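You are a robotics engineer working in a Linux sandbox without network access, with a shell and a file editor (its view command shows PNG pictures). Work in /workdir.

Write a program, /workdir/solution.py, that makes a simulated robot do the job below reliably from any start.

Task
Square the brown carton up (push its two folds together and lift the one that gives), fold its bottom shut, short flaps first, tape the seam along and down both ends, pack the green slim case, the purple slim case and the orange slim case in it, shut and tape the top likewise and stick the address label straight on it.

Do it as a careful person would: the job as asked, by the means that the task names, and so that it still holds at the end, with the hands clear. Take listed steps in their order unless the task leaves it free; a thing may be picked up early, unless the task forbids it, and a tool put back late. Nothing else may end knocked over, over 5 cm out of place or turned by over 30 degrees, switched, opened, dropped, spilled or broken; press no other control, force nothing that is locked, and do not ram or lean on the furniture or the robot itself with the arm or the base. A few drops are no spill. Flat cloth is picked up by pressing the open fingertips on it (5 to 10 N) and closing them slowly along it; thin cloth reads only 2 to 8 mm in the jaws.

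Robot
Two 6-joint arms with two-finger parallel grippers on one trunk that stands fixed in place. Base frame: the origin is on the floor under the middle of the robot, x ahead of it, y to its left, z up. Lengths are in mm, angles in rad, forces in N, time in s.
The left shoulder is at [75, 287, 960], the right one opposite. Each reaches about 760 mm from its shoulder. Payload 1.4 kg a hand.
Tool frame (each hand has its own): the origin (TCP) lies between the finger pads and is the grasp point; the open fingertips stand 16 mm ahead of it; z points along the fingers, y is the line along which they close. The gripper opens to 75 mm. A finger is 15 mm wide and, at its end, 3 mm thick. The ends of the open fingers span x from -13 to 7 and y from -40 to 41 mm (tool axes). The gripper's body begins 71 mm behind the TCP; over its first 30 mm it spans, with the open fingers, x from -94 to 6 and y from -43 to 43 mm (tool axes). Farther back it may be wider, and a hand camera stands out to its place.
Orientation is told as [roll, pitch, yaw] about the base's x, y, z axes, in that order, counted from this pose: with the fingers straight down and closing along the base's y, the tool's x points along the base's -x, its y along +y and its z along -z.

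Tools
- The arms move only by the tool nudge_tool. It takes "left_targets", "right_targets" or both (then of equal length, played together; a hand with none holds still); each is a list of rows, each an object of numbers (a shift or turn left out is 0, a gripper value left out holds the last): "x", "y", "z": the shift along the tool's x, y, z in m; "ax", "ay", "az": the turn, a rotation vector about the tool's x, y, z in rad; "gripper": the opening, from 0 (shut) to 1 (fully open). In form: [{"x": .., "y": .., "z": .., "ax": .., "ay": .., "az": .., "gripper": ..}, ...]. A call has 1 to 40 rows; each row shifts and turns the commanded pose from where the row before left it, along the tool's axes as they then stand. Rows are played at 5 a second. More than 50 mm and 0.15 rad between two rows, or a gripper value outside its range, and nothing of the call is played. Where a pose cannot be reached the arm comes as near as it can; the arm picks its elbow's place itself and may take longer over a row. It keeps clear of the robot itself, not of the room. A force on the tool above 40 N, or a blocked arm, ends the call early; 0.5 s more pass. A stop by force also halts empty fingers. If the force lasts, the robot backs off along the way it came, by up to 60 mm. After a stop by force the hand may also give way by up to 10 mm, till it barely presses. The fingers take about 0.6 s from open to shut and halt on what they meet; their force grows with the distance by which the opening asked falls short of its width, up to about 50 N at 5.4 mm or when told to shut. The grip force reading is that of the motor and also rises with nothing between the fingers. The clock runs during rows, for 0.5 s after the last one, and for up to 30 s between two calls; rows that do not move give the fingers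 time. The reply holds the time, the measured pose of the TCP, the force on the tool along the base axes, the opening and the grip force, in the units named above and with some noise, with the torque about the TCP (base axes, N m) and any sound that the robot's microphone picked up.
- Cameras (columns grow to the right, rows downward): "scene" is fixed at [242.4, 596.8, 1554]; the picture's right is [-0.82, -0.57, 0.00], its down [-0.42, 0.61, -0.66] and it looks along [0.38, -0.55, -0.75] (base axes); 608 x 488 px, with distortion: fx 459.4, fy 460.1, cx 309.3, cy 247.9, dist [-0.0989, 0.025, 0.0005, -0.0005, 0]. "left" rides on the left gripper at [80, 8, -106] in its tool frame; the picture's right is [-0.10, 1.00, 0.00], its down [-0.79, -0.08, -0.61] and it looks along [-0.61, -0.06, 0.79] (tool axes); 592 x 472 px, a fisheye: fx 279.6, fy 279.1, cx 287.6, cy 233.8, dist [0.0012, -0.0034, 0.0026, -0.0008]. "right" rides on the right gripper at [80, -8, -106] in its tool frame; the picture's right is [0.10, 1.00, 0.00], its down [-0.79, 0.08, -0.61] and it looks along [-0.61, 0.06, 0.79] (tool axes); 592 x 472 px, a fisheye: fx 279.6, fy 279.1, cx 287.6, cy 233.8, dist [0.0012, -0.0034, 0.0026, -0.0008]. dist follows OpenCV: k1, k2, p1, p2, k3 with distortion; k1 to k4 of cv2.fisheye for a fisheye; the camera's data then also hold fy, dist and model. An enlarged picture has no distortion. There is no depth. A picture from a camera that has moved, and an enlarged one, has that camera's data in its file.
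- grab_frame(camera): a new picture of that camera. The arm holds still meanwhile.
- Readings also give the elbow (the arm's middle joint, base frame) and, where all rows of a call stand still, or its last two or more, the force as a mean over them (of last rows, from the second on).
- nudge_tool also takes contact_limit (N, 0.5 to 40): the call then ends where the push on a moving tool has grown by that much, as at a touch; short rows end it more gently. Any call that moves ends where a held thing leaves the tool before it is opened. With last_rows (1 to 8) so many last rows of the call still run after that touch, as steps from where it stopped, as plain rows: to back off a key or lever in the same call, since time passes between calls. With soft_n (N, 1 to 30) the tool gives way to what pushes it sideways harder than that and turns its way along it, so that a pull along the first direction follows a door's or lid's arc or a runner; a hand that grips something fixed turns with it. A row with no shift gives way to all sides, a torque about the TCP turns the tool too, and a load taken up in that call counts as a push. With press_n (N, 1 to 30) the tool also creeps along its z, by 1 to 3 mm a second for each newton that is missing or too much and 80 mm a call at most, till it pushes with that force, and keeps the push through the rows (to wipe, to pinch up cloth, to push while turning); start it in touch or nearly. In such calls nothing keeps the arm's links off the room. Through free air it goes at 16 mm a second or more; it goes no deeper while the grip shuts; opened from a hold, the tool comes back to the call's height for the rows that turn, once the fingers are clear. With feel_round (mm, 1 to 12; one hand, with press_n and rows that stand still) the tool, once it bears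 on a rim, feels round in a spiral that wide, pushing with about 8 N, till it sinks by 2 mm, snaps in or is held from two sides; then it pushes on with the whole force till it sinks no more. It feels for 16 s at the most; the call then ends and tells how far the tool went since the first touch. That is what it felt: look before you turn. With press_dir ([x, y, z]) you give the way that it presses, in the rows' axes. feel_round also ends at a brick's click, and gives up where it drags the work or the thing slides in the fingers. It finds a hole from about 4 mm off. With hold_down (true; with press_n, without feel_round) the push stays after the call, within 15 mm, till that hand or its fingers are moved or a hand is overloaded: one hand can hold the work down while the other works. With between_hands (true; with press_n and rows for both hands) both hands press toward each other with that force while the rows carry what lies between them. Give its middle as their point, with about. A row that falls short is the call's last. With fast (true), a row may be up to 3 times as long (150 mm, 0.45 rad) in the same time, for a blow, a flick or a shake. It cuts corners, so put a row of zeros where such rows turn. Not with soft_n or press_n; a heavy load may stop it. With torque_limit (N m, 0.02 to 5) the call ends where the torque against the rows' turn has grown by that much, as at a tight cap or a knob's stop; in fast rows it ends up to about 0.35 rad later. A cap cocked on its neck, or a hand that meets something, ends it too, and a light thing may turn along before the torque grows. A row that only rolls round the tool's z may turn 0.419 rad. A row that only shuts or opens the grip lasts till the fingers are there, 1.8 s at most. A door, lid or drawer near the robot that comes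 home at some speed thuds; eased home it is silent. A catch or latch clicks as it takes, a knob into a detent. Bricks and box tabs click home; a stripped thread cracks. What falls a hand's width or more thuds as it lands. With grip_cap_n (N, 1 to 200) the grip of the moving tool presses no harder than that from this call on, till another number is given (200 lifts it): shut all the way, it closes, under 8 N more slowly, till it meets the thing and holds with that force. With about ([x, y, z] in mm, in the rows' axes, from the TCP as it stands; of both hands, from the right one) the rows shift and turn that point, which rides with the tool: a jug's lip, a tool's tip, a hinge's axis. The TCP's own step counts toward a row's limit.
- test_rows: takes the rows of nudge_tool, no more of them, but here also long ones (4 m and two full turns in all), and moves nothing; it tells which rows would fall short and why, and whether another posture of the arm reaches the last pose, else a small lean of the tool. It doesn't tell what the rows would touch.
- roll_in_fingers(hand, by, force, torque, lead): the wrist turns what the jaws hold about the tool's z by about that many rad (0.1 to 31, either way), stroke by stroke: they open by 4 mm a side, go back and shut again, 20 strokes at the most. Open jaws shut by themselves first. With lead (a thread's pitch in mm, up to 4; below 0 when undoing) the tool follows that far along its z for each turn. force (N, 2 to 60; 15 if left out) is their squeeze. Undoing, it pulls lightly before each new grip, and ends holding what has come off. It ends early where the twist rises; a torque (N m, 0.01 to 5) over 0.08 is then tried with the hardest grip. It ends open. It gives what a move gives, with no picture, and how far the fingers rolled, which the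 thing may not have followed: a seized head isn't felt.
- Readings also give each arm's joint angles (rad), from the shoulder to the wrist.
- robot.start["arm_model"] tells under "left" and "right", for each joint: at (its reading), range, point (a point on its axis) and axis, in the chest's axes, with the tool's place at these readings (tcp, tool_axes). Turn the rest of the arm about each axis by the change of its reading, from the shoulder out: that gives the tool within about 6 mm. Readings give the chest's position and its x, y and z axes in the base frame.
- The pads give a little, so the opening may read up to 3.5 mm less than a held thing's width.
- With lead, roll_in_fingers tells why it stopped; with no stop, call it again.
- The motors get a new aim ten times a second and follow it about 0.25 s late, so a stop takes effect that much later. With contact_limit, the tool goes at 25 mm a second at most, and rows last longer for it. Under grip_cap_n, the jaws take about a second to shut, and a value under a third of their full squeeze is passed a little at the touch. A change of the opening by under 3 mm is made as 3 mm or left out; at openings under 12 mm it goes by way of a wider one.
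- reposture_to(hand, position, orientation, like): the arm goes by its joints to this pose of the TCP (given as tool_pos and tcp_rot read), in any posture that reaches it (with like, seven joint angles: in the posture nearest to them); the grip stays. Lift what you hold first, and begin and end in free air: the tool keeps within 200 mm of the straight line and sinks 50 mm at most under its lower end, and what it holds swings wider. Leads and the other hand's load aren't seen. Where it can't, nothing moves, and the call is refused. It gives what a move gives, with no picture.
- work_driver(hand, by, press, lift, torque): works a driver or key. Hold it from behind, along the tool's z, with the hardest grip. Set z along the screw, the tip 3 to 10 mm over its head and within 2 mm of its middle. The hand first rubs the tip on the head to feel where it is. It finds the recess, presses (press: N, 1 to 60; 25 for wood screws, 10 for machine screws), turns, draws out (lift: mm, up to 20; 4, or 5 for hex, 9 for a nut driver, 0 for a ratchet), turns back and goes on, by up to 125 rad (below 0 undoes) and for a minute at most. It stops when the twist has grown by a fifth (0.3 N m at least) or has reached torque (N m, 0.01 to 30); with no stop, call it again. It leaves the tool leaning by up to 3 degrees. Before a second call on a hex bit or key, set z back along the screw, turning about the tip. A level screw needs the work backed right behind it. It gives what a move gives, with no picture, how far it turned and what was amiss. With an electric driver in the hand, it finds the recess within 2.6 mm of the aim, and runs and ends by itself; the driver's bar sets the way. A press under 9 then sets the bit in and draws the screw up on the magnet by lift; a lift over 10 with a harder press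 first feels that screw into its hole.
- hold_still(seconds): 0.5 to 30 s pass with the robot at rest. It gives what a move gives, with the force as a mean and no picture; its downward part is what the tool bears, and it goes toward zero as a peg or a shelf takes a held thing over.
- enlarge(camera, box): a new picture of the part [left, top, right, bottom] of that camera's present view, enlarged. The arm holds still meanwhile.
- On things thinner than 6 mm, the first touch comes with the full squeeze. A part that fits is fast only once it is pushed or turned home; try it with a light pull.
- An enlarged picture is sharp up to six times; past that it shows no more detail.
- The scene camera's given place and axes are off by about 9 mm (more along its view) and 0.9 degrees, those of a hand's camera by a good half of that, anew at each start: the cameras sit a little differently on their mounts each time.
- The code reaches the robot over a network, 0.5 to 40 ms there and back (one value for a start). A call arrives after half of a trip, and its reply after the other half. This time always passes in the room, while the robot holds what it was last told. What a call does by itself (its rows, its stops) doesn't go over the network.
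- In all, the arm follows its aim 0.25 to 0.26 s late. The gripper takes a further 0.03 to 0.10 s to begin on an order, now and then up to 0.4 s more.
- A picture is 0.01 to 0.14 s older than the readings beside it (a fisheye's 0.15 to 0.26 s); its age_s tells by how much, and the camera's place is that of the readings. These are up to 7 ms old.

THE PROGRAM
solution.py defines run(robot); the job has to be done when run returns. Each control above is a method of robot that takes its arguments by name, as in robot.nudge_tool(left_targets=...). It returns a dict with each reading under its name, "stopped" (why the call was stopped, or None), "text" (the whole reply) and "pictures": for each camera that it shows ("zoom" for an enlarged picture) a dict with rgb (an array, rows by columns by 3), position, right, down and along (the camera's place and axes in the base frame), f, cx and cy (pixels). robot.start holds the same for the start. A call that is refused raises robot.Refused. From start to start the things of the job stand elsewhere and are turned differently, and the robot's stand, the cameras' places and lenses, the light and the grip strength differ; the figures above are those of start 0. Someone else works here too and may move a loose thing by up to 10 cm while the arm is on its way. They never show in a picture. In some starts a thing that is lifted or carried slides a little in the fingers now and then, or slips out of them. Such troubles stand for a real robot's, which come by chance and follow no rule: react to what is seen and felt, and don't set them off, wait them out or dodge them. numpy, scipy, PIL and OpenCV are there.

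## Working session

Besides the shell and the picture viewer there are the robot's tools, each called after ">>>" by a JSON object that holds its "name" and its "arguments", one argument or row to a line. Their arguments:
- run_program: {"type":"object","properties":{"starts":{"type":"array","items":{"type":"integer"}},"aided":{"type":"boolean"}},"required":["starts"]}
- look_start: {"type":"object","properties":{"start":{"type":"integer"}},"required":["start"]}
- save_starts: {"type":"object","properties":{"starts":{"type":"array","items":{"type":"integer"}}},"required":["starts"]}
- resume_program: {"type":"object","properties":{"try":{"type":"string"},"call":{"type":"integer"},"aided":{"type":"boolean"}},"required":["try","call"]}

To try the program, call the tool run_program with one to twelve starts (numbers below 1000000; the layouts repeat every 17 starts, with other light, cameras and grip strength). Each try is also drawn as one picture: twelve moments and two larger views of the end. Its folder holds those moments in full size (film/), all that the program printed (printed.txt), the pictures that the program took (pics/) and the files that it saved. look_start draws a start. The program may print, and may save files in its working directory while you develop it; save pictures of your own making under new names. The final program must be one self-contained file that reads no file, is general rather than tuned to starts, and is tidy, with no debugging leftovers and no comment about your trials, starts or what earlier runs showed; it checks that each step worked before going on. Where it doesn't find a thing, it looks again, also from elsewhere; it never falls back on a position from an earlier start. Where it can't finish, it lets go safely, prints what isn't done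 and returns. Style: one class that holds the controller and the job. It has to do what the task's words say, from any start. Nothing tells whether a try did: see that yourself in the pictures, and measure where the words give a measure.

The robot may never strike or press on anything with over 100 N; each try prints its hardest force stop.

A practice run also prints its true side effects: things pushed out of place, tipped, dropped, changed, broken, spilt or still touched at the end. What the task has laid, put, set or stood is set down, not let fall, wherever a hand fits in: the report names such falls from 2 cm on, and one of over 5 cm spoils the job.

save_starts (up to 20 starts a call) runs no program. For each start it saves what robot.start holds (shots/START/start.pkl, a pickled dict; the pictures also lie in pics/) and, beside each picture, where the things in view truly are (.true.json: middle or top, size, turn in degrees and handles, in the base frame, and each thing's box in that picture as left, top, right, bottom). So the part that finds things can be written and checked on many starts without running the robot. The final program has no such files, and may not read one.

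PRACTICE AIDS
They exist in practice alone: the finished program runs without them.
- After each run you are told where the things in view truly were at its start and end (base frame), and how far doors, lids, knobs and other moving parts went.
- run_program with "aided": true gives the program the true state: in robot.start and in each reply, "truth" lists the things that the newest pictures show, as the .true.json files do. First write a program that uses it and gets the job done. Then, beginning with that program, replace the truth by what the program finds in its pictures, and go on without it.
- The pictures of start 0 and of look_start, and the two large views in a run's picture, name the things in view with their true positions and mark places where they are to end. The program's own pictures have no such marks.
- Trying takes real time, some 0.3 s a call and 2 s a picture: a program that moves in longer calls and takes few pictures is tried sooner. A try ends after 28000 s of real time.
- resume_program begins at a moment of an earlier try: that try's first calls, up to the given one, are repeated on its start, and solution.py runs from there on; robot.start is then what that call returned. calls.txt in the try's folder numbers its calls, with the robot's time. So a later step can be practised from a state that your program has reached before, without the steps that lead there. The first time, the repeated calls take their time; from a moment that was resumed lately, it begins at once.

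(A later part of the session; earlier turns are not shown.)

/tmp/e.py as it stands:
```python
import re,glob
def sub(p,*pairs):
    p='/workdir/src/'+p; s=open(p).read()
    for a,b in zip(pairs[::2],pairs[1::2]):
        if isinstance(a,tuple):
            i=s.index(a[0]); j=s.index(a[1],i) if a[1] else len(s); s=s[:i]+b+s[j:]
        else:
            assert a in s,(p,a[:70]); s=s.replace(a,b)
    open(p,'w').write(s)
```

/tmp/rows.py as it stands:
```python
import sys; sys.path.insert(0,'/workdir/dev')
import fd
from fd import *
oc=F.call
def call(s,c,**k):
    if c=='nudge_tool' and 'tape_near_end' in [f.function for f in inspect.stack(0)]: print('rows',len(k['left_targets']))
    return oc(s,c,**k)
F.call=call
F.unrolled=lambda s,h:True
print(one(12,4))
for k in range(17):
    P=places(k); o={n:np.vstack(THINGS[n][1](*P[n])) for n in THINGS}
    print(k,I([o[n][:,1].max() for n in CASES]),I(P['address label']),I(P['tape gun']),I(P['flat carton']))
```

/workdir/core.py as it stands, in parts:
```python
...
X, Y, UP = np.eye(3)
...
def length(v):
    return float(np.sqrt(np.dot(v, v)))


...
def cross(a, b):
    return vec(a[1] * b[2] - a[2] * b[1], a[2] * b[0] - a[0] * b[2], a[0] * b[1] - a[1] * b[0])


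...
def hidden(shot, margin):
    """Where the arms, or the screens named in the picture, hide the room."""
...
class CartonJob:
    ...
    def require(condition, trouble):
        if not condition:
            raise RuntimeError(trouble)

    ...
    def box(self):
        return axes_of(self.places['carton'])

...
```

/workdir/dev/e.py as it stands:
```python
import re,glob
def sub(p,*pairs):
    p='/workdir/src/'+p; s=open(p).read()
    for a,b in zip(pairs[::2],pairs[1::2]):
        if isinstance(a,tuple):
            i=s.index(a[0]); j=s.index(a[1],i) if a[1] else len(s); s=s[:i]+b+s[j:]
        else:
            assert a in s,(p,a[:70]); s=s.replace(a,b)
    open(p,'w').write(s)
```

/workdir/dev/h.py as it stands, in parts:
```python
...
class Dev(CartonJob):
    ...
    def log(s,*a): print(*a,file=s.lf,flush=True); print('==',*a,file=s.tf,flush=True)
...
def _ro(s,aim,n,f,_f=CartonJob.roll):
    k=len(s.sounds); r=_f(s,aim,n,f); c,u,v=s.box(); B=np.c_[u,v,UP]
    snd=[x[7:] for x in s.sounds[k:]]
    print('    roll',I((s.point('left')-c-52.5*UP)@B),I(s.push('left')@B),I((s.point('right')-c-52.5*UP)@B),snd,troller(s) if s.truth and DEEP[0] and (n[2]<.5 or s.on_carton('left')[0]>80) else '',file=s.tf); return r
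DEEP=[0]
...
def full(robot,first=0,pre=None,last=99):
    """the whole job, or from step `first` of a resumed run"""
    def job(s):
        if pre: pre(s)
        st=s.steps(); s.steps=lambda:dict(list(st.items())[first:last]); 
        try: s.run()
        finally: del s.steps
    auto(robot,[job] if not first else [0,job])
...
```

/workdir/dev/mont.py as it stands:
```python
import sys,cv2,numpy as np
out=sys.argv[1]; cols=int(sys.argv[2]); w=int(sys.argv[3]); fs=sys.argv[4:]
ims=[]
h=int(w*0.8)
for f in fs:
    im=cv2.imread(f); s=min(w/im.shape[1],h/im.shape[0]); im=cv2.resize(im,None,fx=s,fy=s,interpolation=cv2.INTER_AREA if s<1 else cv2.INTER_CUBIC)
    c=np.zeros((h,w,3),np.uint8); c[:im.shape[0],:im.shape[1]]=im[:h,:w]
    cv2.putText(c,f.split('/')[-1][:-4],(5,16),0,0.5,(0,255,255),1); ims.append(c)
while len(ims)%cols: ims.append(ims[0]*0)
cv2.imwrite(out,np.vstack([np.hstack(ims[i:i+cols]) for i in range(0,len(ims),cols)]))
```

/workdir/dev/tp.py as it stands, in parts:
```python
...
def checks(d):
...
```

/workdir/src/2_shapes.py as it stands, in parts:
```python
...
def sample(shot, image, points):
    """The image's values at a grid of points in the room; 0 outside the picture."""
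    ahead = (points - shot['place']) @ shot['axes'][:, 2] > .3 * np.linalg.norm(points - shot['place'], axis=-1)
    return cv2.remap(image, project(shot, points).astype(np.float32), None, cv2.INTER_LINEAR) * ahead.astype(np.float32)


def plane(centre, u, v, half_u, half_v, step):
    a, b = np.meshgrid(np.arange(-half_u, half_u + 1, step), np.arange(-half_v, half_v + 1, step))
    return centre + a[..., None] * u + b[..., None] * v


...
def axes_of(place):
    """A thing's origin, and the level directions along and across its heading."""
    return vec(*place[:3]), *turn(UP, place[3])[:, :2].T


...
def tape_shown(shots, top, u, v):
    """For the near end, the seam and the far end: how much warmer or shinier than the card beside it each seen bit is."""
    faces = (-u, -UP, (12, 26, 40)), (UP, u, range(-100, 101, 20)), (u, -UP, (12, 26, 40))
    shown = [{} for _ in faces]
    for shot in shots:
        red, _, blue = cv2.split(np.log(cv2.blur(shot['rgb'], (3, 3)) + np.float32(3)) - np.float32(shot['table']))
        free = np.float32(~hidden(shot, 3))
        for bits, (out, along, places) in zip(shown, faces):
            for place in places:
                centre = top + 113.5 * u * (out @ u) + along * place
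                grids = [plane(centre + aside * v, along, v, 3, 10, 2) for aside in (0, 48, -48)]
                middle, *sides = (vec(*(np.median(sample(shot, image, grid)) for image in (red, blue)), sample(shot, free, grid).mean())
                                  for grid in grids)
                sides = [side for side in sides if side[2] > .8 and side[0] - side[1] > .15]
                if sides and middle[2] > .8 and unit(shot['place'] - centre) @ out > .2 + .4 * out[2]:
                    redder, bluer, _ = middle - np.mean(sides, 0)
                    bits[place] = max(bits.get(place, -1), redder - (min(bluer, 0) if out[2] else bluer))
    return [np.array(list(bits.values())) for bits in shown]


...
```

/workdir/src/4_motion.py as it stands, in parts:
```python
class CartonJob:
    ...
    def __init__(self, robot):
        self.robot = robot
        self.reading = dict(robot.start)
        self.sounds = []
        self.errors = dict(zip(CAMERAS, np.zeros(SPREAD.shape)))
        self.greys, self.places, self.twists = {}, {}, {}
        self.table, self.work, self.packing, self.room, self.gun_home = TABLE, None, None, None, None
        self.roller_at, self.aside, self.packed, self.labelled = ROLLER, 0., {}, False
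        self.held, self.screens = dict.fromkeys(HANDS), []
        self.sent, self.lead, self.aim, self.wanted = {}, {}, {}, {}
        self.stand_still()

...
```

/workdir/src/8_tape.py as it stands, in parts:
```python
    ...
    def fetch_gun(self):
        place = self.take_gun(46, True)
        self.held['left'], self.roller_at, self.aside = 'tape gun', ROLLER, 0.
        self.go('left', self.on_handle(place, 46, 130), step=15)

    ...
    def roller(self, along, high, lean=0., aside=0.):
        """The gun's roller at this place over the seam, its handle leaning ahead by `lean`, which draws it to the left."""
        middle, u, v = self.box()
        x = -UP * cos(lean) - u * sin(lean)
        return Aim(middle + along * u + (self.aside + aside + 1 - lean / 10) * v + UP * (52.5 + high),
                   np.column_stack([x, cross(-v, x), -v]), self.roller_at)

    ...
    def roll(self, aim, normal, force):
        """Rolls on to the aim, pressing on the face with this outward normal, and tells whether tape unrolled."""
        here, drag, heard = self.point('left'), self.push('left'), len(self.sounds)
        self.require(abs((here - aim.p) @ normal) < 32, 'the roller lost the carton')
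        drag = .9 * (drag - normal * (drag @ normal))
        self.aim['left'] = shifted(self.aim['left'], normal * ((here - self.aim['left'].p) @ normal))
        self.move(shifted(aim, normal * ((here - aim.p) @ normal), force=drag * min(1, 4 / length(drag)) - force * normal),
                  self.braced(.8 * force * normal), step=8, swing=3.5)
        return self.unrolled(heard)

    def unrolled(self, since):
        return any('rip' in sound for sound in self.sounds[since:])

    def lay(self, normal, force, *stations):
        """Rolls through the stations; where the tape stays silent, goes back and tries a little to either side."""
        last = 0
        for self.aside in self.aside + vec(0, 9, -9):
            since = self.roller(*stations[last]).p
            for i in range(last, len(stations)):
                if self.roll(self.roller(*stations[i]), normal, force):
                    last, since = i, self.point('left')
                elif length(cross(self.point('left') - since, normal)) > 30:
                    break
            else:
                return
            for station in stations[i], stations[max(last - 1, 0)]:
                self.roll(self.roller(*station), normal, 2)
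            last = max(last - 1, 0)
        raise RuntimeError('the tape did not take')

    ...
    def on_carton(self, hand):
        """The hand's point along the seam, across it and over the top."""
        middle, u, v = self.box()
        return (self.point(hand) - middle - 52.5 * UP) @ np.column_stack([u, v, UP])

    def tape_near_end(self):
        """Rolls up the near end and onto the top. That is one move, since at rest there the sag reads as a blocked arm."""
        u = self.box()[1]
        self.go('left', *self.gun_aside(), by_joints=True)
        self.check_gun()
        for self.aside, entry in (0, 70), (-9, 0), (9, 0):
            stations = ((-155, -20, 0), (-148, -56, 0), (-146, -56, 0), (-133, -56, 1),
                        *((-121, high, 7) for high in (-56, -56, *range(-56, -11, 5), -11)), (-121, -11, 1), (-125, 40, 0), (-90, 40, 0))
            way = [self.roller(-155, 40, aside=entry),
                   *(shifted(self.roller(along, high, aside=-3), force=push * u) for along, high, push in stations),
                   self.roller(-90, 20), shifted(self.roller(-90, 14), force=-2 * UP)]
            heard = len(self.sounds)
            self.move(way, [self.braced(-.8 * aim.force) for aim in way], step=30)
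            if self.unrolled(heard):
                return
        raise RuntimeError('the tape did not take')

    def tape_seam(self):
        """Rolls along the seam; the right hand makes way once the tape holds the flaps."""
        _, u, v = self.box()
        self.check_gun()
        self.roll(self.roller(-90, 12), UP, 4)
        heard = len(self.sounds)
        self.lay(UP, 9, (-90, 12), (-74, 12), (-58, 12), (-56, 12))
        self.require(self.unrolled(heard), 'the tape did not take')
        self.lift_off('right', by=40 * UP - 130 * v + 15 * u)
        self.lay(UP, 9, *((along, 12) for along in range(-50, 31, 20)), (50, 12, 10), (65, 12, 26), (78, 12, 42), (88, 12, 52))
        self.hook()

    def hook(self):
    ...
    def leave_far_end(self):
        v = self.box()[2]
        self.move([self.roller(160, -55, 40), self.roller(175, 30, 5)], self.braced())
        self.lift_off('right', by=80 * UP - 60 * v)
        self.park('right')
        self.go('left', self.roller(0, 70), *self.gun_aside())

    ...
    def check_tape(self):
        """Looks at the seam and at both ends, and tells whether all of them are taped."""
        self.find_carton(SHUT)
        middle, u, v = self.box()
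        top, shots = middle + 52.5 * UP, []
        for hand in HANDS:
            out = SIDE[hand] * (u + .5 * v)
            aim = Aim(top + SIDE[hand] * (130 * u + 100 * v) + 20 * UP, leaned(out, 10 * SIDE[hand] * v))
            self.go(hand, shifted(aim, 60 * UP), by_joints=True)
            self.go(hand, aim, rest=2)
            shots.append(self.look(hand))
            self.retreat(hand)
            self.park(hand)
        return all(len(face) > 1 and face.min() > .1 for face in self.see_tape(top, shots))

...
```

```bash
cd /workdir; grep -E "^follow#(30[0-9]|11[5-6][0-9]|12[45][0-9]) " runs/119_start51/trace.txt | cut -c1-120; grep -E "^spot" runs/119_start51/trace.txt | head -6; grep -h -E "^follow" runs/119_start55/trace.txt | sed -n '10,12p' | cut -c1-120; x(){ awk -v a="$2" -v b="$3" '{ if (match($0,/^#[0-9]+/)) n=substr($0,2,RLENGTH-1)+0; if (n>=a && n<=b) print }' runs/$1/trace.txt | grep -E "roll \[|gun \[" | sed 's/    roll //' | cut -d' ' -f1,2,4- | tr '\n' ';'; echo; }; x 119_start51 318 323; x 119_start51 385 393; x 119_start51 480 530; x 119_start51 1010 1060;  python3 dev/mont.py dev/a.png 3 440 runs/119_start52/p808_right.png runs/119_start52/p813_right.png runs/119_start52/p814_scene.png
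```

```text
follow#303 standing_shape [431,60,873,27,0,90,90,90,85] q [0.96] l [0.0] TRUE [443,62,876,29] B l90 r90 f90 b84 sq90 T l
follow#1158 standing_shape [424,63,789,31,90,90,90,90,85] q [0.95] l [0.0] TRUE [436,64,792,31] B l90 r90 f90 b90 sq90 T
follow#1248 standing_shape [424,64,789,31,90,90,90,90,85] q [0.95] l [0.0] TRUE [436,64,792,31] B l90 r90 f90 b90 sq90 T
spot flat carton [527,147,736,0] d[-8,-3,0] q0.93
spot tape gun [477,450,736,11] d[-5,-3,1] q-0.08
spot address label [691,-183,733,0] d[-14,-3,0] q0.92
spot green case [386,-204,737,-62] d[-13,-2,-1] q0.88
spot purple case [488,-178,735,-89] d[-13,-3,1] q0.90
spot orange case [590,-197,735,71] d[-14,-2,0] q0.73
follow#196 standing_shape [386,62,877,25,0,0,0,0,8] q [0.96] l [0.01] TRUE [384,66,876,21] B l-0 r0 f-1 b-1 sq88 T l0 r1
follow#218 standing_shape [375,60,877,24,0,62,0,2,-2] q [0.97] l [0.01] TRUE [378,60,876,24] B l70 r0 f-1 b-1 sq91 T l0 
follow#234 standing_shape [380,70,877,23,0,105,125,-2,-4] q [0.98] l [0.02] TRUE [385,70,876,25] B l99 r121 f-1 b-1 sq92
[-90,0,16] [0,-1,-3] [] ;[-89,-3,19] [0,1,-8] [] ;[-86,-3,19] [1,3,-8] [] ;[-66,0,19] [1,3,-9] [] ;[-64,1,18] [1,3,-9] [] ;
   gun [-0.5  0.   4.4] q0.94;   gun [-2.   0.   6.5] q1.00;[-91,0,15] [0,1,-4] ['rip'] ;[-91,0,17] [0,0,-10] [] ;[-86,-1,16] [1,2,-8] [] ;[-66,-1,15] [1,4,-9] [] ;[-63,-1,15] [1,4,-9] [] ;
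[-93,1,15] [1,-3,-5] [] ;[-91,-1,18] [1,-3,-9] ['rip'] ;[-82,-2,16] [1,0,-8] ['rip'] ;[-62,-2,16] [1,2,-8] ['rip'] ;[-61,-2,17] [1,4,-8] [] ;[-51,0,17] [0,4,-9] [] ;[-31,3,16] [0,2,-10] [] ;[-15,2,16] [1,1,-10] [] ;[-14,5,13] [1,-1,-3] [] ;[-49,0,13] [1,0,-2] [] ;[-46,10,17] [0,-1,-10] [] ;[-37,7,14] [1,1,-8] [] ;[-13,8,16] [1,2,-9] [] ;[-13,11,13] [1,2,-2] [] ;[-46,14,14] [1,-1,-4] [] ;[-44,-9,15] [0,0,-8] ['rip'] ;[-40,-11,16] [0,1,-9] [] ;[-17,-9,15] [1,2,-9] ['rip'] ;[4,-7,15] [1,1,-10] ['rip'] ;[26,-8,15] [1,1,-10] ['rip'] ;[57,-6,13] [0,0,-9] ['rip'] ;[66,-9,10] [0,-1,-9] ['rip'] ;[73,-12,10] [0,0,-9] [] ;[88,-12,9] [0,-1,-9] ['rip'] ;   gun [-2.5  0.   5.1] q1.00;[94,-13,9] [0,-1,-9] [] ;[96,-14,9] [1,0,-9] ['rip'] ;[105,-13,10] [1,0,-9] [] ;[110,-14,10] [1,0,-9] [] ;[142,-8,-37] [0,-1,-2] [] ;[130,-21,-45] [-8,0,2] ['rip'] ;[131,-22,-36] [-8,0,3] [] ;[131,-22,-36] [-8,0,2] [] ;[130,-22,-39] [-9,0,0] [] ;[129,-22,-53] [-9,0,-2] ['rip'] ;
   gun [-1.4  0.   5.2] q1.00;[-93,4,16] [0,0,-5] ['rip'] ;[-91,-2,17] [0,3,-7] [] ;[-85,-2,17] [0,5,-8] ['rip'] ;[-68,1,16] [1,3,-10] [] ;[-65,2,16] [2,1,-12] [] ;[-48,3,15] [1,0,-10] [] ;[-29,1,15] [1,0,-9] [] ;[-10,0,15] [0,1,-8] ['snap, rip'] ;[7,-1,15] [0,2,-9] [] ;[26,1,14] [0,2,-9] ['rip'] ;[51,3,13] [0,0,-10] [] ;[55,2,11] [0,0,-9] [] ;[69,1,10] [1,-1,-9] [] ;[74,0,9] [1,-1,-2] [] ;[18,-4,13] [0,3,0] ['snap, rip'] ;[17,12,16] [0,0,-11] [] ;[23,8,15] [0,1,-8] [] ;[42,12,12] [0,1,-9] [] ;[42,12,11] [1,-1,-3] [] ;[-6,11,13] [1,-2,-3] [] ;[-3,-9,14] [0,-1,-8] ['snap, rip'] ;[5,-11,15] [0,1,-8] [] ;[26,-10,15] [0,1,-9] ['rip'] ;[47,-7,13] [0,1,-9] ['rip'] ;[51,-6,11] [1,1,-9] [] ;[75,-8,10] [1,0,-9] ['rip'] ;[86,-13,10] [1,0,-9] ['rip'] ;   gun [-1.5  0.   4.6] q1.00;[94,-14,10] [1,0,-9] [] ;[101,-15,10] [1,0,-9] ['rip'] ;[107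,-14,10] [1,0,-9] [] ;[109,-13,9] [1,0,-9] [] ;[140,-5,-35] [0,-1,-2] [] ;
```

View /workdir/dev/a.png

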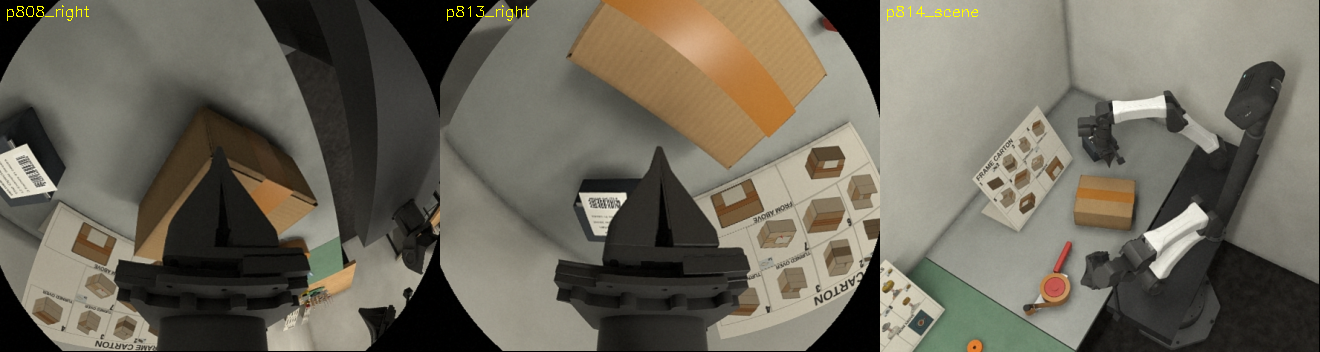

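```bash
cd /workdir; cat > /tmp/tt.py <<'E'
import sys; sys.path[:0]=['/workdir','/workdir/dev']
from tp import *
def prof(shot,top,u,v,s):
    colour=np.log(cv2.blur(shot['rgb'],(3,3))+np.float32(3)); o=[]
    ok=np.float32(~hidden(shot,3))
    for p in (12,26,40):
        gs=[plane(top+s*113.5*u-UP*p+a*v,-UP,v,3,10,2) for a in(0,48,-48)]
        gs=[g for g in gs if sample(shot,ok,g).mean()>.8]
        if len(gs)<2: o.append('   ---   '); continue
        m=[[np.median(sample(shot,np.ascontiguousarray(colour[...,c]),g)) for c in range(3)] for g in gs]; d=np.array(m[0])-np.mean(m[1:],0)
        o.append('%3.0f,%3.0f,%3.0f'%tuple(100*d))
    return ' |'.join(o)
for d in sys.argv[1:]:
    C=checks('/workdir/runs/'+d)
    for n,place,shots,res in C[:1]+C[-1:]:
        m,u,v=axes_of(place); print(d[-2:],'%.0f'%place[2],prof(shots[1],m+52.5*UP,u,v,-1),'   far',prof(shots[0],m+52.5*UP,u,v,1))
E
python3 /tmp/tt.py 119_start5{1,2,3,7,8} 119_start66 113_start3{4,9}; grep CK runs/119_start51/log.txt | head -3 | cut -c1-30
cd dev; python3 - <<'E'
s=open('h.py').read()
s=s.replace("s.truth and DEEP[0] and (n[2]<.5 or s.on_carton('left')[0]>80)","s.truth and DEEP[0] and (DEEP[0]>1 or n[2]<.5 or s.on_carton('left')[0]>80)")
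open('h.py','w').write(s)
from e import *
sub('8_tape.py',"""        drag = .9 * (drag - normal * (drag @ normal))
""","""        v = self.box()[2]
        way = cross(v, normal)
        drag = way * np.clip(.9 * drag @ way, -4, 4) + v * np.clip(.9 * drag @ v, -3, 1.5)
""","force=drag * min(1, 4 / length(drag)) - force * normal)","force=drag - force * normal)",
"normal)) > 30:","normal)) > 24:",
"""        heard = len(self.sounds)
        self.lay(UP, 9, (-90, 12), (-74, 12), (-58, 12), (-56, 12))
        self.require(self.unrolled(heard), 'the tape did not take')
""","""        self.lay(UP, 8, (-90, 12), (-74, 12), (-58, 12), (-56, 12))
""")
E
cd /workdir; cat > solution.py <<'E'
import sys; sys.path.insert(0,'/workdir/dev')
from h import *
DEEP[0]=2
def run(robot):
    full(robot,3,last=4)
E
```

```text
51 873   3,-21,-98 |  2,-21,-97 |  3, -9,-36    far   7,  8,  8 |  4,  4,  4 |  3,  3,  3
51 789   3,-19,-89 |  3,-20,-95 |  3,-20,-90    far  12, -3,-21 | 11, -2,-17 | 12, -2,-15
52 877   2,-19,-70 |  3,-17,-60 |  5,-14,-51    far  16,  2,-15 | 11, -3,-15 | 10, -4,-15
52 793  15,  5,  0 | 17,  9, 10 | 21, 15, 20    far  14, -2,-16 | 10, -4,-17 |  9, -5,-13
53 874   2,-21,-95 |  3,-21,-88 |  3,-17,-76    far   4,  4,  3 |  0,  0, -0 | -1, -1, -1
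53 874   2,-22,-97 |  3,-21,-96 |  4,-18,-84    far   6,  6,  7 |  3,  2,  2 |  1,  1,  1
57 872   2,-22,-97 |  2,-24,-98 |  2,-23,-96    far  10, -4,-21 |  9, -4,-20 |  9, -4,-18
57 788   2,-21,-90 |  5,-19,-81 |  7,-15,-71    far  13, -2,-19 | 10, -3,-15 | 11, -2,-11
58 874   2,-20,-80 |  3,-18,-76 |  2,-14,-51    far  14, -0,-15 | 13, -0,-12 | 11, -2,-11
58 790  14,  1,-12 | 20, 12,  5 | 21, 14, 18    far  11, -3,-14 | 12, -1,-11 | 12,  0, -8
66 874   1,-22,-93 |  2,-22,-92 |  3,-20,-83    far  15, -7,-44 | 12, -8,-39 | 10, -8,-35
66 789   4,-19,-80 |  9,-14,-71 |  3,-19,-79    far  11, -5,-20 |  8, -6,-18 |  8, -6,-16
34 872   1,-19,-95 |  3,-20,-93 |  2, -7,-22    far  26, 15,-16 | 14,  1,-14 | 16,  2, -9
34 788   6,-17,-86 |  5,-18,-90 |  3,-19,-93    far  37, 19,-21 | 13,  1,-10 | 15,  3, -7
39 873   2,-21,-86 |  3,-20,-86 |  3,-22,-88    far  12, -2,-19 | 12, -2,-17 | 11, -2,-15
39 789   4,-19,-82 |  5,-18,-70 |  7,-12,-59    far   9, -7,-24 |  7, -7,-21 |  9, -5,-17
CK 59 calibrate TRUE [535,150,
CK 135 set_up TRUE [494,75,876
CK 342 let_go TRUE [442,64,876
```

```bash
cd /workdir/dev; python3 - <<'E'
from e import *
sub('2_shapes.py',"        red, _, blue = cv2.split(np.log(cv2.blur(shot['rgb'], (3, 3)) + np.float32(3)) - np.float32(shot['table']))\n        free = np.float32(~hidden(shot, 3))\n",
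"        colours = cv2.split(np.log(cv2.blur(shot['rgb'], (3, 3)) + np.float32(3)) - np.float32(shot['table']))\n        free = np.float32(~hidden(shot, 3))\n",
"for image in (red, blue)), sample","for image in colours), sample",
"side[2] > .8 and side[0] - side[1] > .15]","side[3] > .8 and side[0] - side[2] > .15]","middle[2] > .8","middle[3] > .8",
"redder, bluer, _ = middle","red, green, blue, _ = middle","redder - (min(bluer, 0) if out[2] else bluer))","red + max(-blue, red - green))")
sub('8_tape.py',"face.min() > .1 ","face.min() > .15 ",
"(-148, -56, 0), (-146, -56, 0), (-133, -56, 1),","(-148, -62, 0), (-146, -62, 0), (-133, -62, 1),",
"(-56, -56, *range(-56, -11, 5), -11)","(-62, -62, *range(-62, -11, 5), -11)")
E
cd /workdir; python3 dev/build.py; python3 dev/tp.py 119_start5{1,2,3,4,5,6,7,8} 119_start6{0,6} 113_start{34,36,39,40,41,43,44,49,50} > /tmp/o.txt; python3 - <<'E'
import re
for l in open('/tmp/o.txt'):
    a=[[float(x) for x in g.split()] for g in re.findall(r'\[(.*?)\]',l)]
    m=[min(x) if x else None for x in a]
    if any(x is None or .06<x<.2 for x in m): print(l.split()[:4],m)
E
cd dev; python3 /tmp/rows.py | head -3
```

```text
['119_start51', '1', '548', 'False'] [0.12, 0.27, 0.31]
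['113_start34', '0', '406', 'True'] [0.24, None, 0.28]
['113_start39', '0', '380', 'True'] [0.88, None, 0.26]
['113_start39', '1', '930', 'True'] [0.66, None, 0.26]
['113_start41', '0', '455', 'True'] [0.47, None, 0.24]
['113_start43', '0', '428', 'True'] [0.79, None, 0.29]
['113_start50', '0', '412', 'True'] [0.91, None, 0.25]
rows 21
rows 35
12 work[388,65,23] square:1002/l/tap=-4 square:1004/l/tap=-4 square:1009/l/tap=-4 square:1029/l/tap=-3 fold:1193/l/BOX=3 fold:1193/r/BOX=0
```

>>> {"name": "resume_program", "arguments": {
  "try": "119_start51",
  "call": 135,
  "aided": true
}}

```text
start 51: the program ran to its end; ended at 678 s after 323 calls; force stops 0; side effects: none; picture: runs/120_start51/film.png
truly, at the start (base frame, mm): brown carton middle [535.0, 235.0, 742.0], turned -90.0 degrees; green slim case middle [399.0, -202.0, 759.0], turned -61.0 degrees; brown carton inside top [490.0, 235.0, 828.0], turned -90.0 degrees; purple slim case middle [501.0, -175.0, 759.0], turned -90.0 degrees; orange slim case middle [604.0, -195.0, 759.0], turned 71.0 degrees; address label middle [705.0, -180.0, 815.0], turned -90.0 degrees; brown carton back bottom flap middle [441.0, 65.0, 752.0], turned to 0.0 degrees (shut 90.0, open 0.0); brown carton front bottom flap middle [441.0, 235.0, 742.0], turned to 0.0 degrees (shut 90.0, open 0.0); brown carton left bottom flap middle [445.0, 260.0, 749.0], turned to 0.0 degrees (shut 90.0, open 0.0); brown carton right bottom flap middle [445.0, 40.0, 745.0], turned to -0.0 degrees (shut 90.0, open 0.0); brown carton back wall middle [535.0, 65.0, 752.0], turned to 178.0 degrees (shut 90.0, open 0.0); brown carton left wall middle [535.0, 260.0, 749.0], turned to 2.0 degrees (shut 90.0, open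 0.0); label feeder middle [731.0, -180.0, 777.0], turned -90.0 degrees; brown carton back top flap middle [629.0, 65.0, 752.0], turned to 0.0 degrees (shut 90.0, open 0.0); brown carton left top flap middle [625.0, 260.0, 749.0], turned to 0.0 degrees (shut 90.0, open 0.0); brown carton front top flap middle [629.0, 235.0, 742.0], turned to 0.0 degrees (shut 90.0, open 0.0)
truly, at the end (base frame, mm): brown carton middle [377.0, 131.0, 876.0], turned -149.0 degrees; green slim case middle [399.0, -202.0, 759.0], turned -61.0 degrees; brown carton inside top [422.0, 56.0, 921.0], turned -149.0 degrees; purple slim case middle [501.0, -175.0, 759.0], turned -90.0 degrees; orange slim case middle [604.0, -195.0, 759.0], turned 71.0 degrees; address label middle [705.0, -180.0, 815.0], turned -90.0 degrees; brown carton right wall middle [327.0, -1.0, 876.0], turned to 90.5 degrees (shut 90.0, open 0.0); brown carton right bottom flap middle [363.0, 22.0, 923.0], turned to 89.9 degrees (shut 90.0, open 0.0); brown carton back bottom flap middle [446.0, 19.0, 927.0], turned to 90.1 degrees (shut 90.0, open 0.0); brown carton back wall middle [468.0, -18.0, 876.0], turned to 89.5 degrees (shut 90.0, open 0.0); brown carton right top flap middle [327.0, 0.0, 787.0], turned to 1.1 degrees (shut 90.0, open 0.0); brown carton front bottom flap middle [399.0, 93.0, 927.0], turned to 90.2 degrees (shut 90.0, open 0.0); brown carton back top flap middle [467.0, -17.0, 783.0], turned to 1.3 degrees (shut 90.0, open 0.0); brown carton left bottom flap middle [482.0, 91.0, 923.0], turned to 89.9 degrees (shut 90.0, open 0.0); brown carton front top flap middle [378.0, 130.0, 783.0], turned to 1.0 degrees (shut 90.0, open 0.0); red tape gun middle [557.0, 487.0, 769.0], turned 12.0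 degrees
truly, parts that move: brown carton back bottom flap turns from 90 (shut) to 0 (open) degrees: 0 at the start, -6.4 to 90.3 on the way, 90.1 at the end; brown carton front bottom flap turns from 90 (shut) to 0 (open) degrees: 0 at the start, -6.8 to 90.3 on the way, 90.2 at the end; brown carton left bottom flap turns from 90 (shut) to 0 (open) degrees: 0 at the start, -1.1 to 114.7 on the way, 89.9 at the end; brown carton right bottom flap turns from 90 (shut) to 0 (open) degrees: -0 at the start, -0 to 124.6 on the way, 89.9 at the end; brown carton back wall turns from 90 (shut) to 0 (open) degrees: 178 at the start, 45.2 to 178 on the way, 89.5 at the end; brown carton left wall turns from 90 (shut) to 0 (open) degrees: 2 at the start, 2 to 134.8 on the way, 90.5 at the end; brown carton back top flap turns from 90 (shut) to 0 (open) degrees: 0 at the start, -0.6 to 9.4 on the way, 1.3 at the end; brown carton left top flap turns from 90 (shut) to 0 (open) degrees: 0 at the start, 0 to 0.1 on the way, 0 at the end
The carton is packed, taped and labelled.
```

```bash
cd /workdir; grep -E "roll \[|gun \[|heard: rip,|^follow.*,85\]" runs/120_start51/trace.txt | sed 's/    roll //; s/ B l.*//' | cut -c1-120
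```

```text
spot tape gun [478,449,737,12] d[-5,-3,2] q0.72
spot tape gun [480,446,731,12] d[-2,-7,2] q0.72
spot tape gun [481,447,728,10] d[-1,-5,0] q0.90
spot tape gun [438,338,741,102] d[-8,2,1] q0.73
follow#298 standing_shape [428,62,873,29,0,90,90,90,85] q [0.96] l [0.0] TRUE [442,62,876,30]
follow#310 standing_shape [429,62,873,28,0,90,90,90,85] q [0.96] l [0.0] TRUE [441,64,876,30]
spot tape gun [439,338,739,102] d[-7,2,1] q0.71
spot tape gun [441,333,726,102] d[-5,-3,1] q0.88
    gun [1.5 0.  2.1] q0.90
  #322>> heard: rip, rip
    gun [-3.2  0.   4.8] q0.99
[-94,5,16] [0,1,-3] [13,30,3] [] T[-104,14,11] tilt0
[-92,-2,18] [0,2,-7] [13,30,3] ['rip'] T[-102,10,11] tilt0
[-81,-2,17] [0,4,-7] [13,30,3] ['rip'] T[-92,9,11] tilt0
[-67,-1,16] [1,3,-8] [13,30,2] [] T[-77,10,11] tilt0
[-64,-2,17] [1,3,-8] [13,30,2] ['rip'] T[-74,9,11] tilt0
[-54,-1,17] [1,3,-8] [32,-104,39] [] T[-63,9,12] tilt0
[-34,0,17] [1,2,-9] [32,-105,39] ['rip'] T[-44,11,11] tilt0
[-13,0,16] [1,3,-8] [33,-105,39] ['rip'] T[-22,8,12] tilt0
[6,0,16] [1,2,-9] [32,-105,39] ['rip'] T[-5,10,11] tilt0
[25,0,16] [1,2,-9] [32,-105,39] ['rip'] T[14,9,11] tilt0
[58,1,14] [0,2,-8] [32,-105,40] ['rip'] T[48,8,12] tilt0
[62,1,12] [0,1,-9] [32,-105,40] ['rip'] T[53,8,12] tilt0
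[68,0,11] [1,1,-9] [32,-105,40] [] T[61,8,12] tilt0
[83,-3,11] [1,1,-9] [32,-105,41] ['rip'] T[75,4,13] tilt0
    gun [-2.2  0.   5.6] q0.99
[95,-5,11] [1,0,-9] [-113,1,1] ['rip'] T[91,6,13] tilt0
[99,-5,10] [1,1,-9] [-113,1,1] [] T[95,5,13] tilt0
[107,-4,10] [1,1,-9] [-113,1,1] [] T[103,6,12] tilt0
[111,-4,10] [1,0,-9] [-113,1,1] [] T[104,7,11] tilt-1
[117,-5,10] [1,0,-9] [-113,1,1] [] T[100,8,13] tilt-3
[123,-5,9] [1,0,-9] [-112,1,2] [] T[101,7,13] tilt-5
[131,-6,9] [1,0,-9] [-112,1,2] [] T[102,7,13] tilt-7
[137,-6,8] [0,0,-9] [-112,1,2] [] T[104,7,12] tilt-8
[144,-7,6] [0,0,-9] [-112,1,1] [] T[102,5,13] tilt-10
[114,-12,-41] [-8,0,2] [-126,-3,3] ['rip'] T[125,3,-34] tilt-0
[114,-12,-35] [-8,0,3] [-126,-3,3] [] T[124,3,-29] tilt0
[112,-14,-34] [-8,0,1] [-127,-3,2] [] T[125,2,-30] tilt0
[112,-15,-38] [-9,1,-1] [-127,-3,2] [] T[123,2,-33] tilt0
[111,-13,-50] [-9,0,-3] [-127,-3,2] ['rip'] T[124,3,-46] tilt0
[108,-11,-76] [-4,1,0] [-126,-3,2] [] T[124,3,-74] tilt0
[109,-10,-63] [-5,1,0] [-127,-3,2] ['snap'] T[125,4,-61] tilt0
[112,-11,-52] [-5,0,-2] [-127,-3,3] [] T[129,2,-52] tilt0
follow#416 standing_shape [411,55,873,30,0,90,90,84,85] q [0.96] l [0.01] TRUE [423,56,876,31]
spot tape gun [433,342,741,101] d[-9,3,0] q0.69
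spot tape gun [434,341,740,101] d[-8,2,0] q0.71
spot tape gun [437,341,731,102] d[-5,2,1] q0.84
spot tape gun [469,448,731,13] d[-2,-4,1] q0.73
```

```bash
cd /workdir/dev; python3 - <<'E'
from e import *
sub('8_tape.py',"(self.aside + aside + 1 - lean / 10)","(self.aside + aside - 3 - lean / 16)",
"self.roller(along, high, aside=-3)","self.roller(along, high)",
"self.aside + vec(0, 9, -9):","self.aside + vec(0, -9, 9):",
"for self.aside, entry in (0, 70), (-9, 0), (9, 0):","for self.aside, entry in zip(self.aside + vec(0, -9, 9), (70, 0, 0)):",
"'tape gun', ROLLER, 0.","'tape gun', ROLLER, self.lane",
"(88, 12, 52))\n","(88, 12, 52))\n        self.lane = .7 * self.aside\n")
sub('4_motion.py',"self.roller_at, self.aside, self.packed, self.labelled = ROLLER, 0., {}, False","self.roller_at, self.aside, self.lane, self.packed, self.labelled = ROLLER, 0., 0., {}, False")
E
cd ..; dev/T 119_start53 384 399 | cut -c1-110; dev/T 119_start51 690 709 | cut -c1-120;  grep -E "^#70[3-9]" runs/119_start51/trace.txt | sed -E 's/ t[0-9]+ / /; s/<.* ([lr]) p/ \1 p/' | cut -c1-100; grep -B8 "slipped" runs/119_start56/trace.txt | grep -E "gun|ERR" | cut -c1-150; grep CK runs/119_start53/log.txt | head -2 | cut -c1-20
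```

```text
#388 come_to l p[373,380,874] e[1,0,1] r[0,0,0] F[0,0,0] g60 m0.50
spot tape gun [340,479,740,99] d[-34,132,-4] q0.97
#391 come_to l p[330,527,875] e[-2,2,2] r[1,0,1] F[0,0,-1] g60 m0.11
spot tape gun [396,336,734,101] d[22,-11,-2] q0.85
#394 come_to l p[385,381,873] e[-2,0,0] r[0,1,0] F[0,0,0] g60 m0.48
spot tape gun [342,477,738,96] d[-32,130,-7] q0.95
#397 come_to l p[336,525,874] e[-1,3,2] r[1,0,0] F[0,0,0] g60 m0.06
spot tape gun [393,336,735,100] d[19,-11,-2] q0.82
== ERR #399 a thing kept moving ['seal:1483', 'fetch_gun:1306', 'take_gun:1265', 'come_to:902'] TRUE [380,71,8
#697 come_to r p[489,-198,865] e[0,3,2] r[0,0,0] F[0,0,-1] g68 m0.33
spot purple case [492,-175,735,-91] d[-9,0,-1] q0.98
#701 take_case r p[492,-198,788] e[0,-1,1] r[0,0,0] F[0,0,0] g68 m0.56
#702 take_case r p[497,-197,770] e[5,0,17] r[-1,-2,0] F[1,0,-6] g68 m0.66
== ERR #709 the hand did not get down round the purple case ['take_case:1587'] TRUE [427,23,792,1] B l90 r90 f90 b90 sq9
#703 settle:737 r p[496,-198,769] e[4,-1,17] r[-1,-2,0] F[1,0,-6] g68 m0.66
#704 settle:737 r p[497,-199,769] e[5,-2,17] r[-1,-2,-1] F[1,0,-6] g68 m0.66
#705 settle:737 r p[497,-200,769] e[5,-3,17] r[-1,-2,0] F[1,0,-6] g68 m0.66
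#706 settle:737 r p[498,-200,769] e[6,-3,17] r[-1,-2,0] F[1,0,-6] g68 m0.66
#707 settle:737 r p[498,-199,770] e[7,-2,17] r[-1,-2,0] F[1,0,-6] g68 m0.66
#708 settle:737 r p[499,-199,770] e[7,-2,17] r[-1,-2,0] F[1,0,-6] g68 m0.66
#709 settle:737 r p[499,-199,770] e[7,-2,17] r[-1,-2,0] F[1,0,-6] g68 m0.66
#630 t964 settle:737<take_gun:1269<fetch_gun:1306<seal:1483 l p[388,379,763] e[-1,-2,-1] r[0,0,-1] F[0,0,0] g60 m0.51
#631 t965 settle:737<take_gun:1269<fetch_gun:1306<seal:1483 l p[389,380,764] e[0,-1,0] r[0,0,0] F[0,0,0] g60 m0.51
#632 t967 take_gun:1271<fetch_gun:1306<seal:1483 l p[389,381,765] e[0,0,1] r[0,0,1] F[0,0,-1] g22 m0.51
#633 t970 fetch_gun:1308<seal:1483<g:143 l p[386,389,894] e[-3,7,0] r[2,1,1] F[0,-2,1] g22 m0.51
    gun [0. 0. 0.] q0.59
== ERR #635 the tape gun slipped in the fingers ['tape_near_end:1380', '_cg:135', 'check_gun:1323'] TRUE [403,65,876,24] B l90 r90 f90 b90 sq90 T l0 r
CK 59 calibrate TRUE
CK 149 set_up TRUE [
```

```bash
cd /workdir; ls; wc -l src/*.py; cat solution.py | head -20
```

```text
core.py
dev
log.txt
pics
runs
shots
solution.py
src
start0
  140 src/0_geometry.py
  143 src/1_vision.py
  244 src/2_shapes.py
  311 src/4_motion.py
   79 src/5_find.py
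  237 src/6_open.py
   95 src/7_close.py
  241 src/8_tape.py
  190 src/90_pack.py
  105 src/91_label.py
   71 src/92_job.py
 1856 total
import sys; sys.path.insert(0,'/workdir/dev')
from h import *
DEEP[0]=2
def run(robot):
    full(robot,3,last=4)
```

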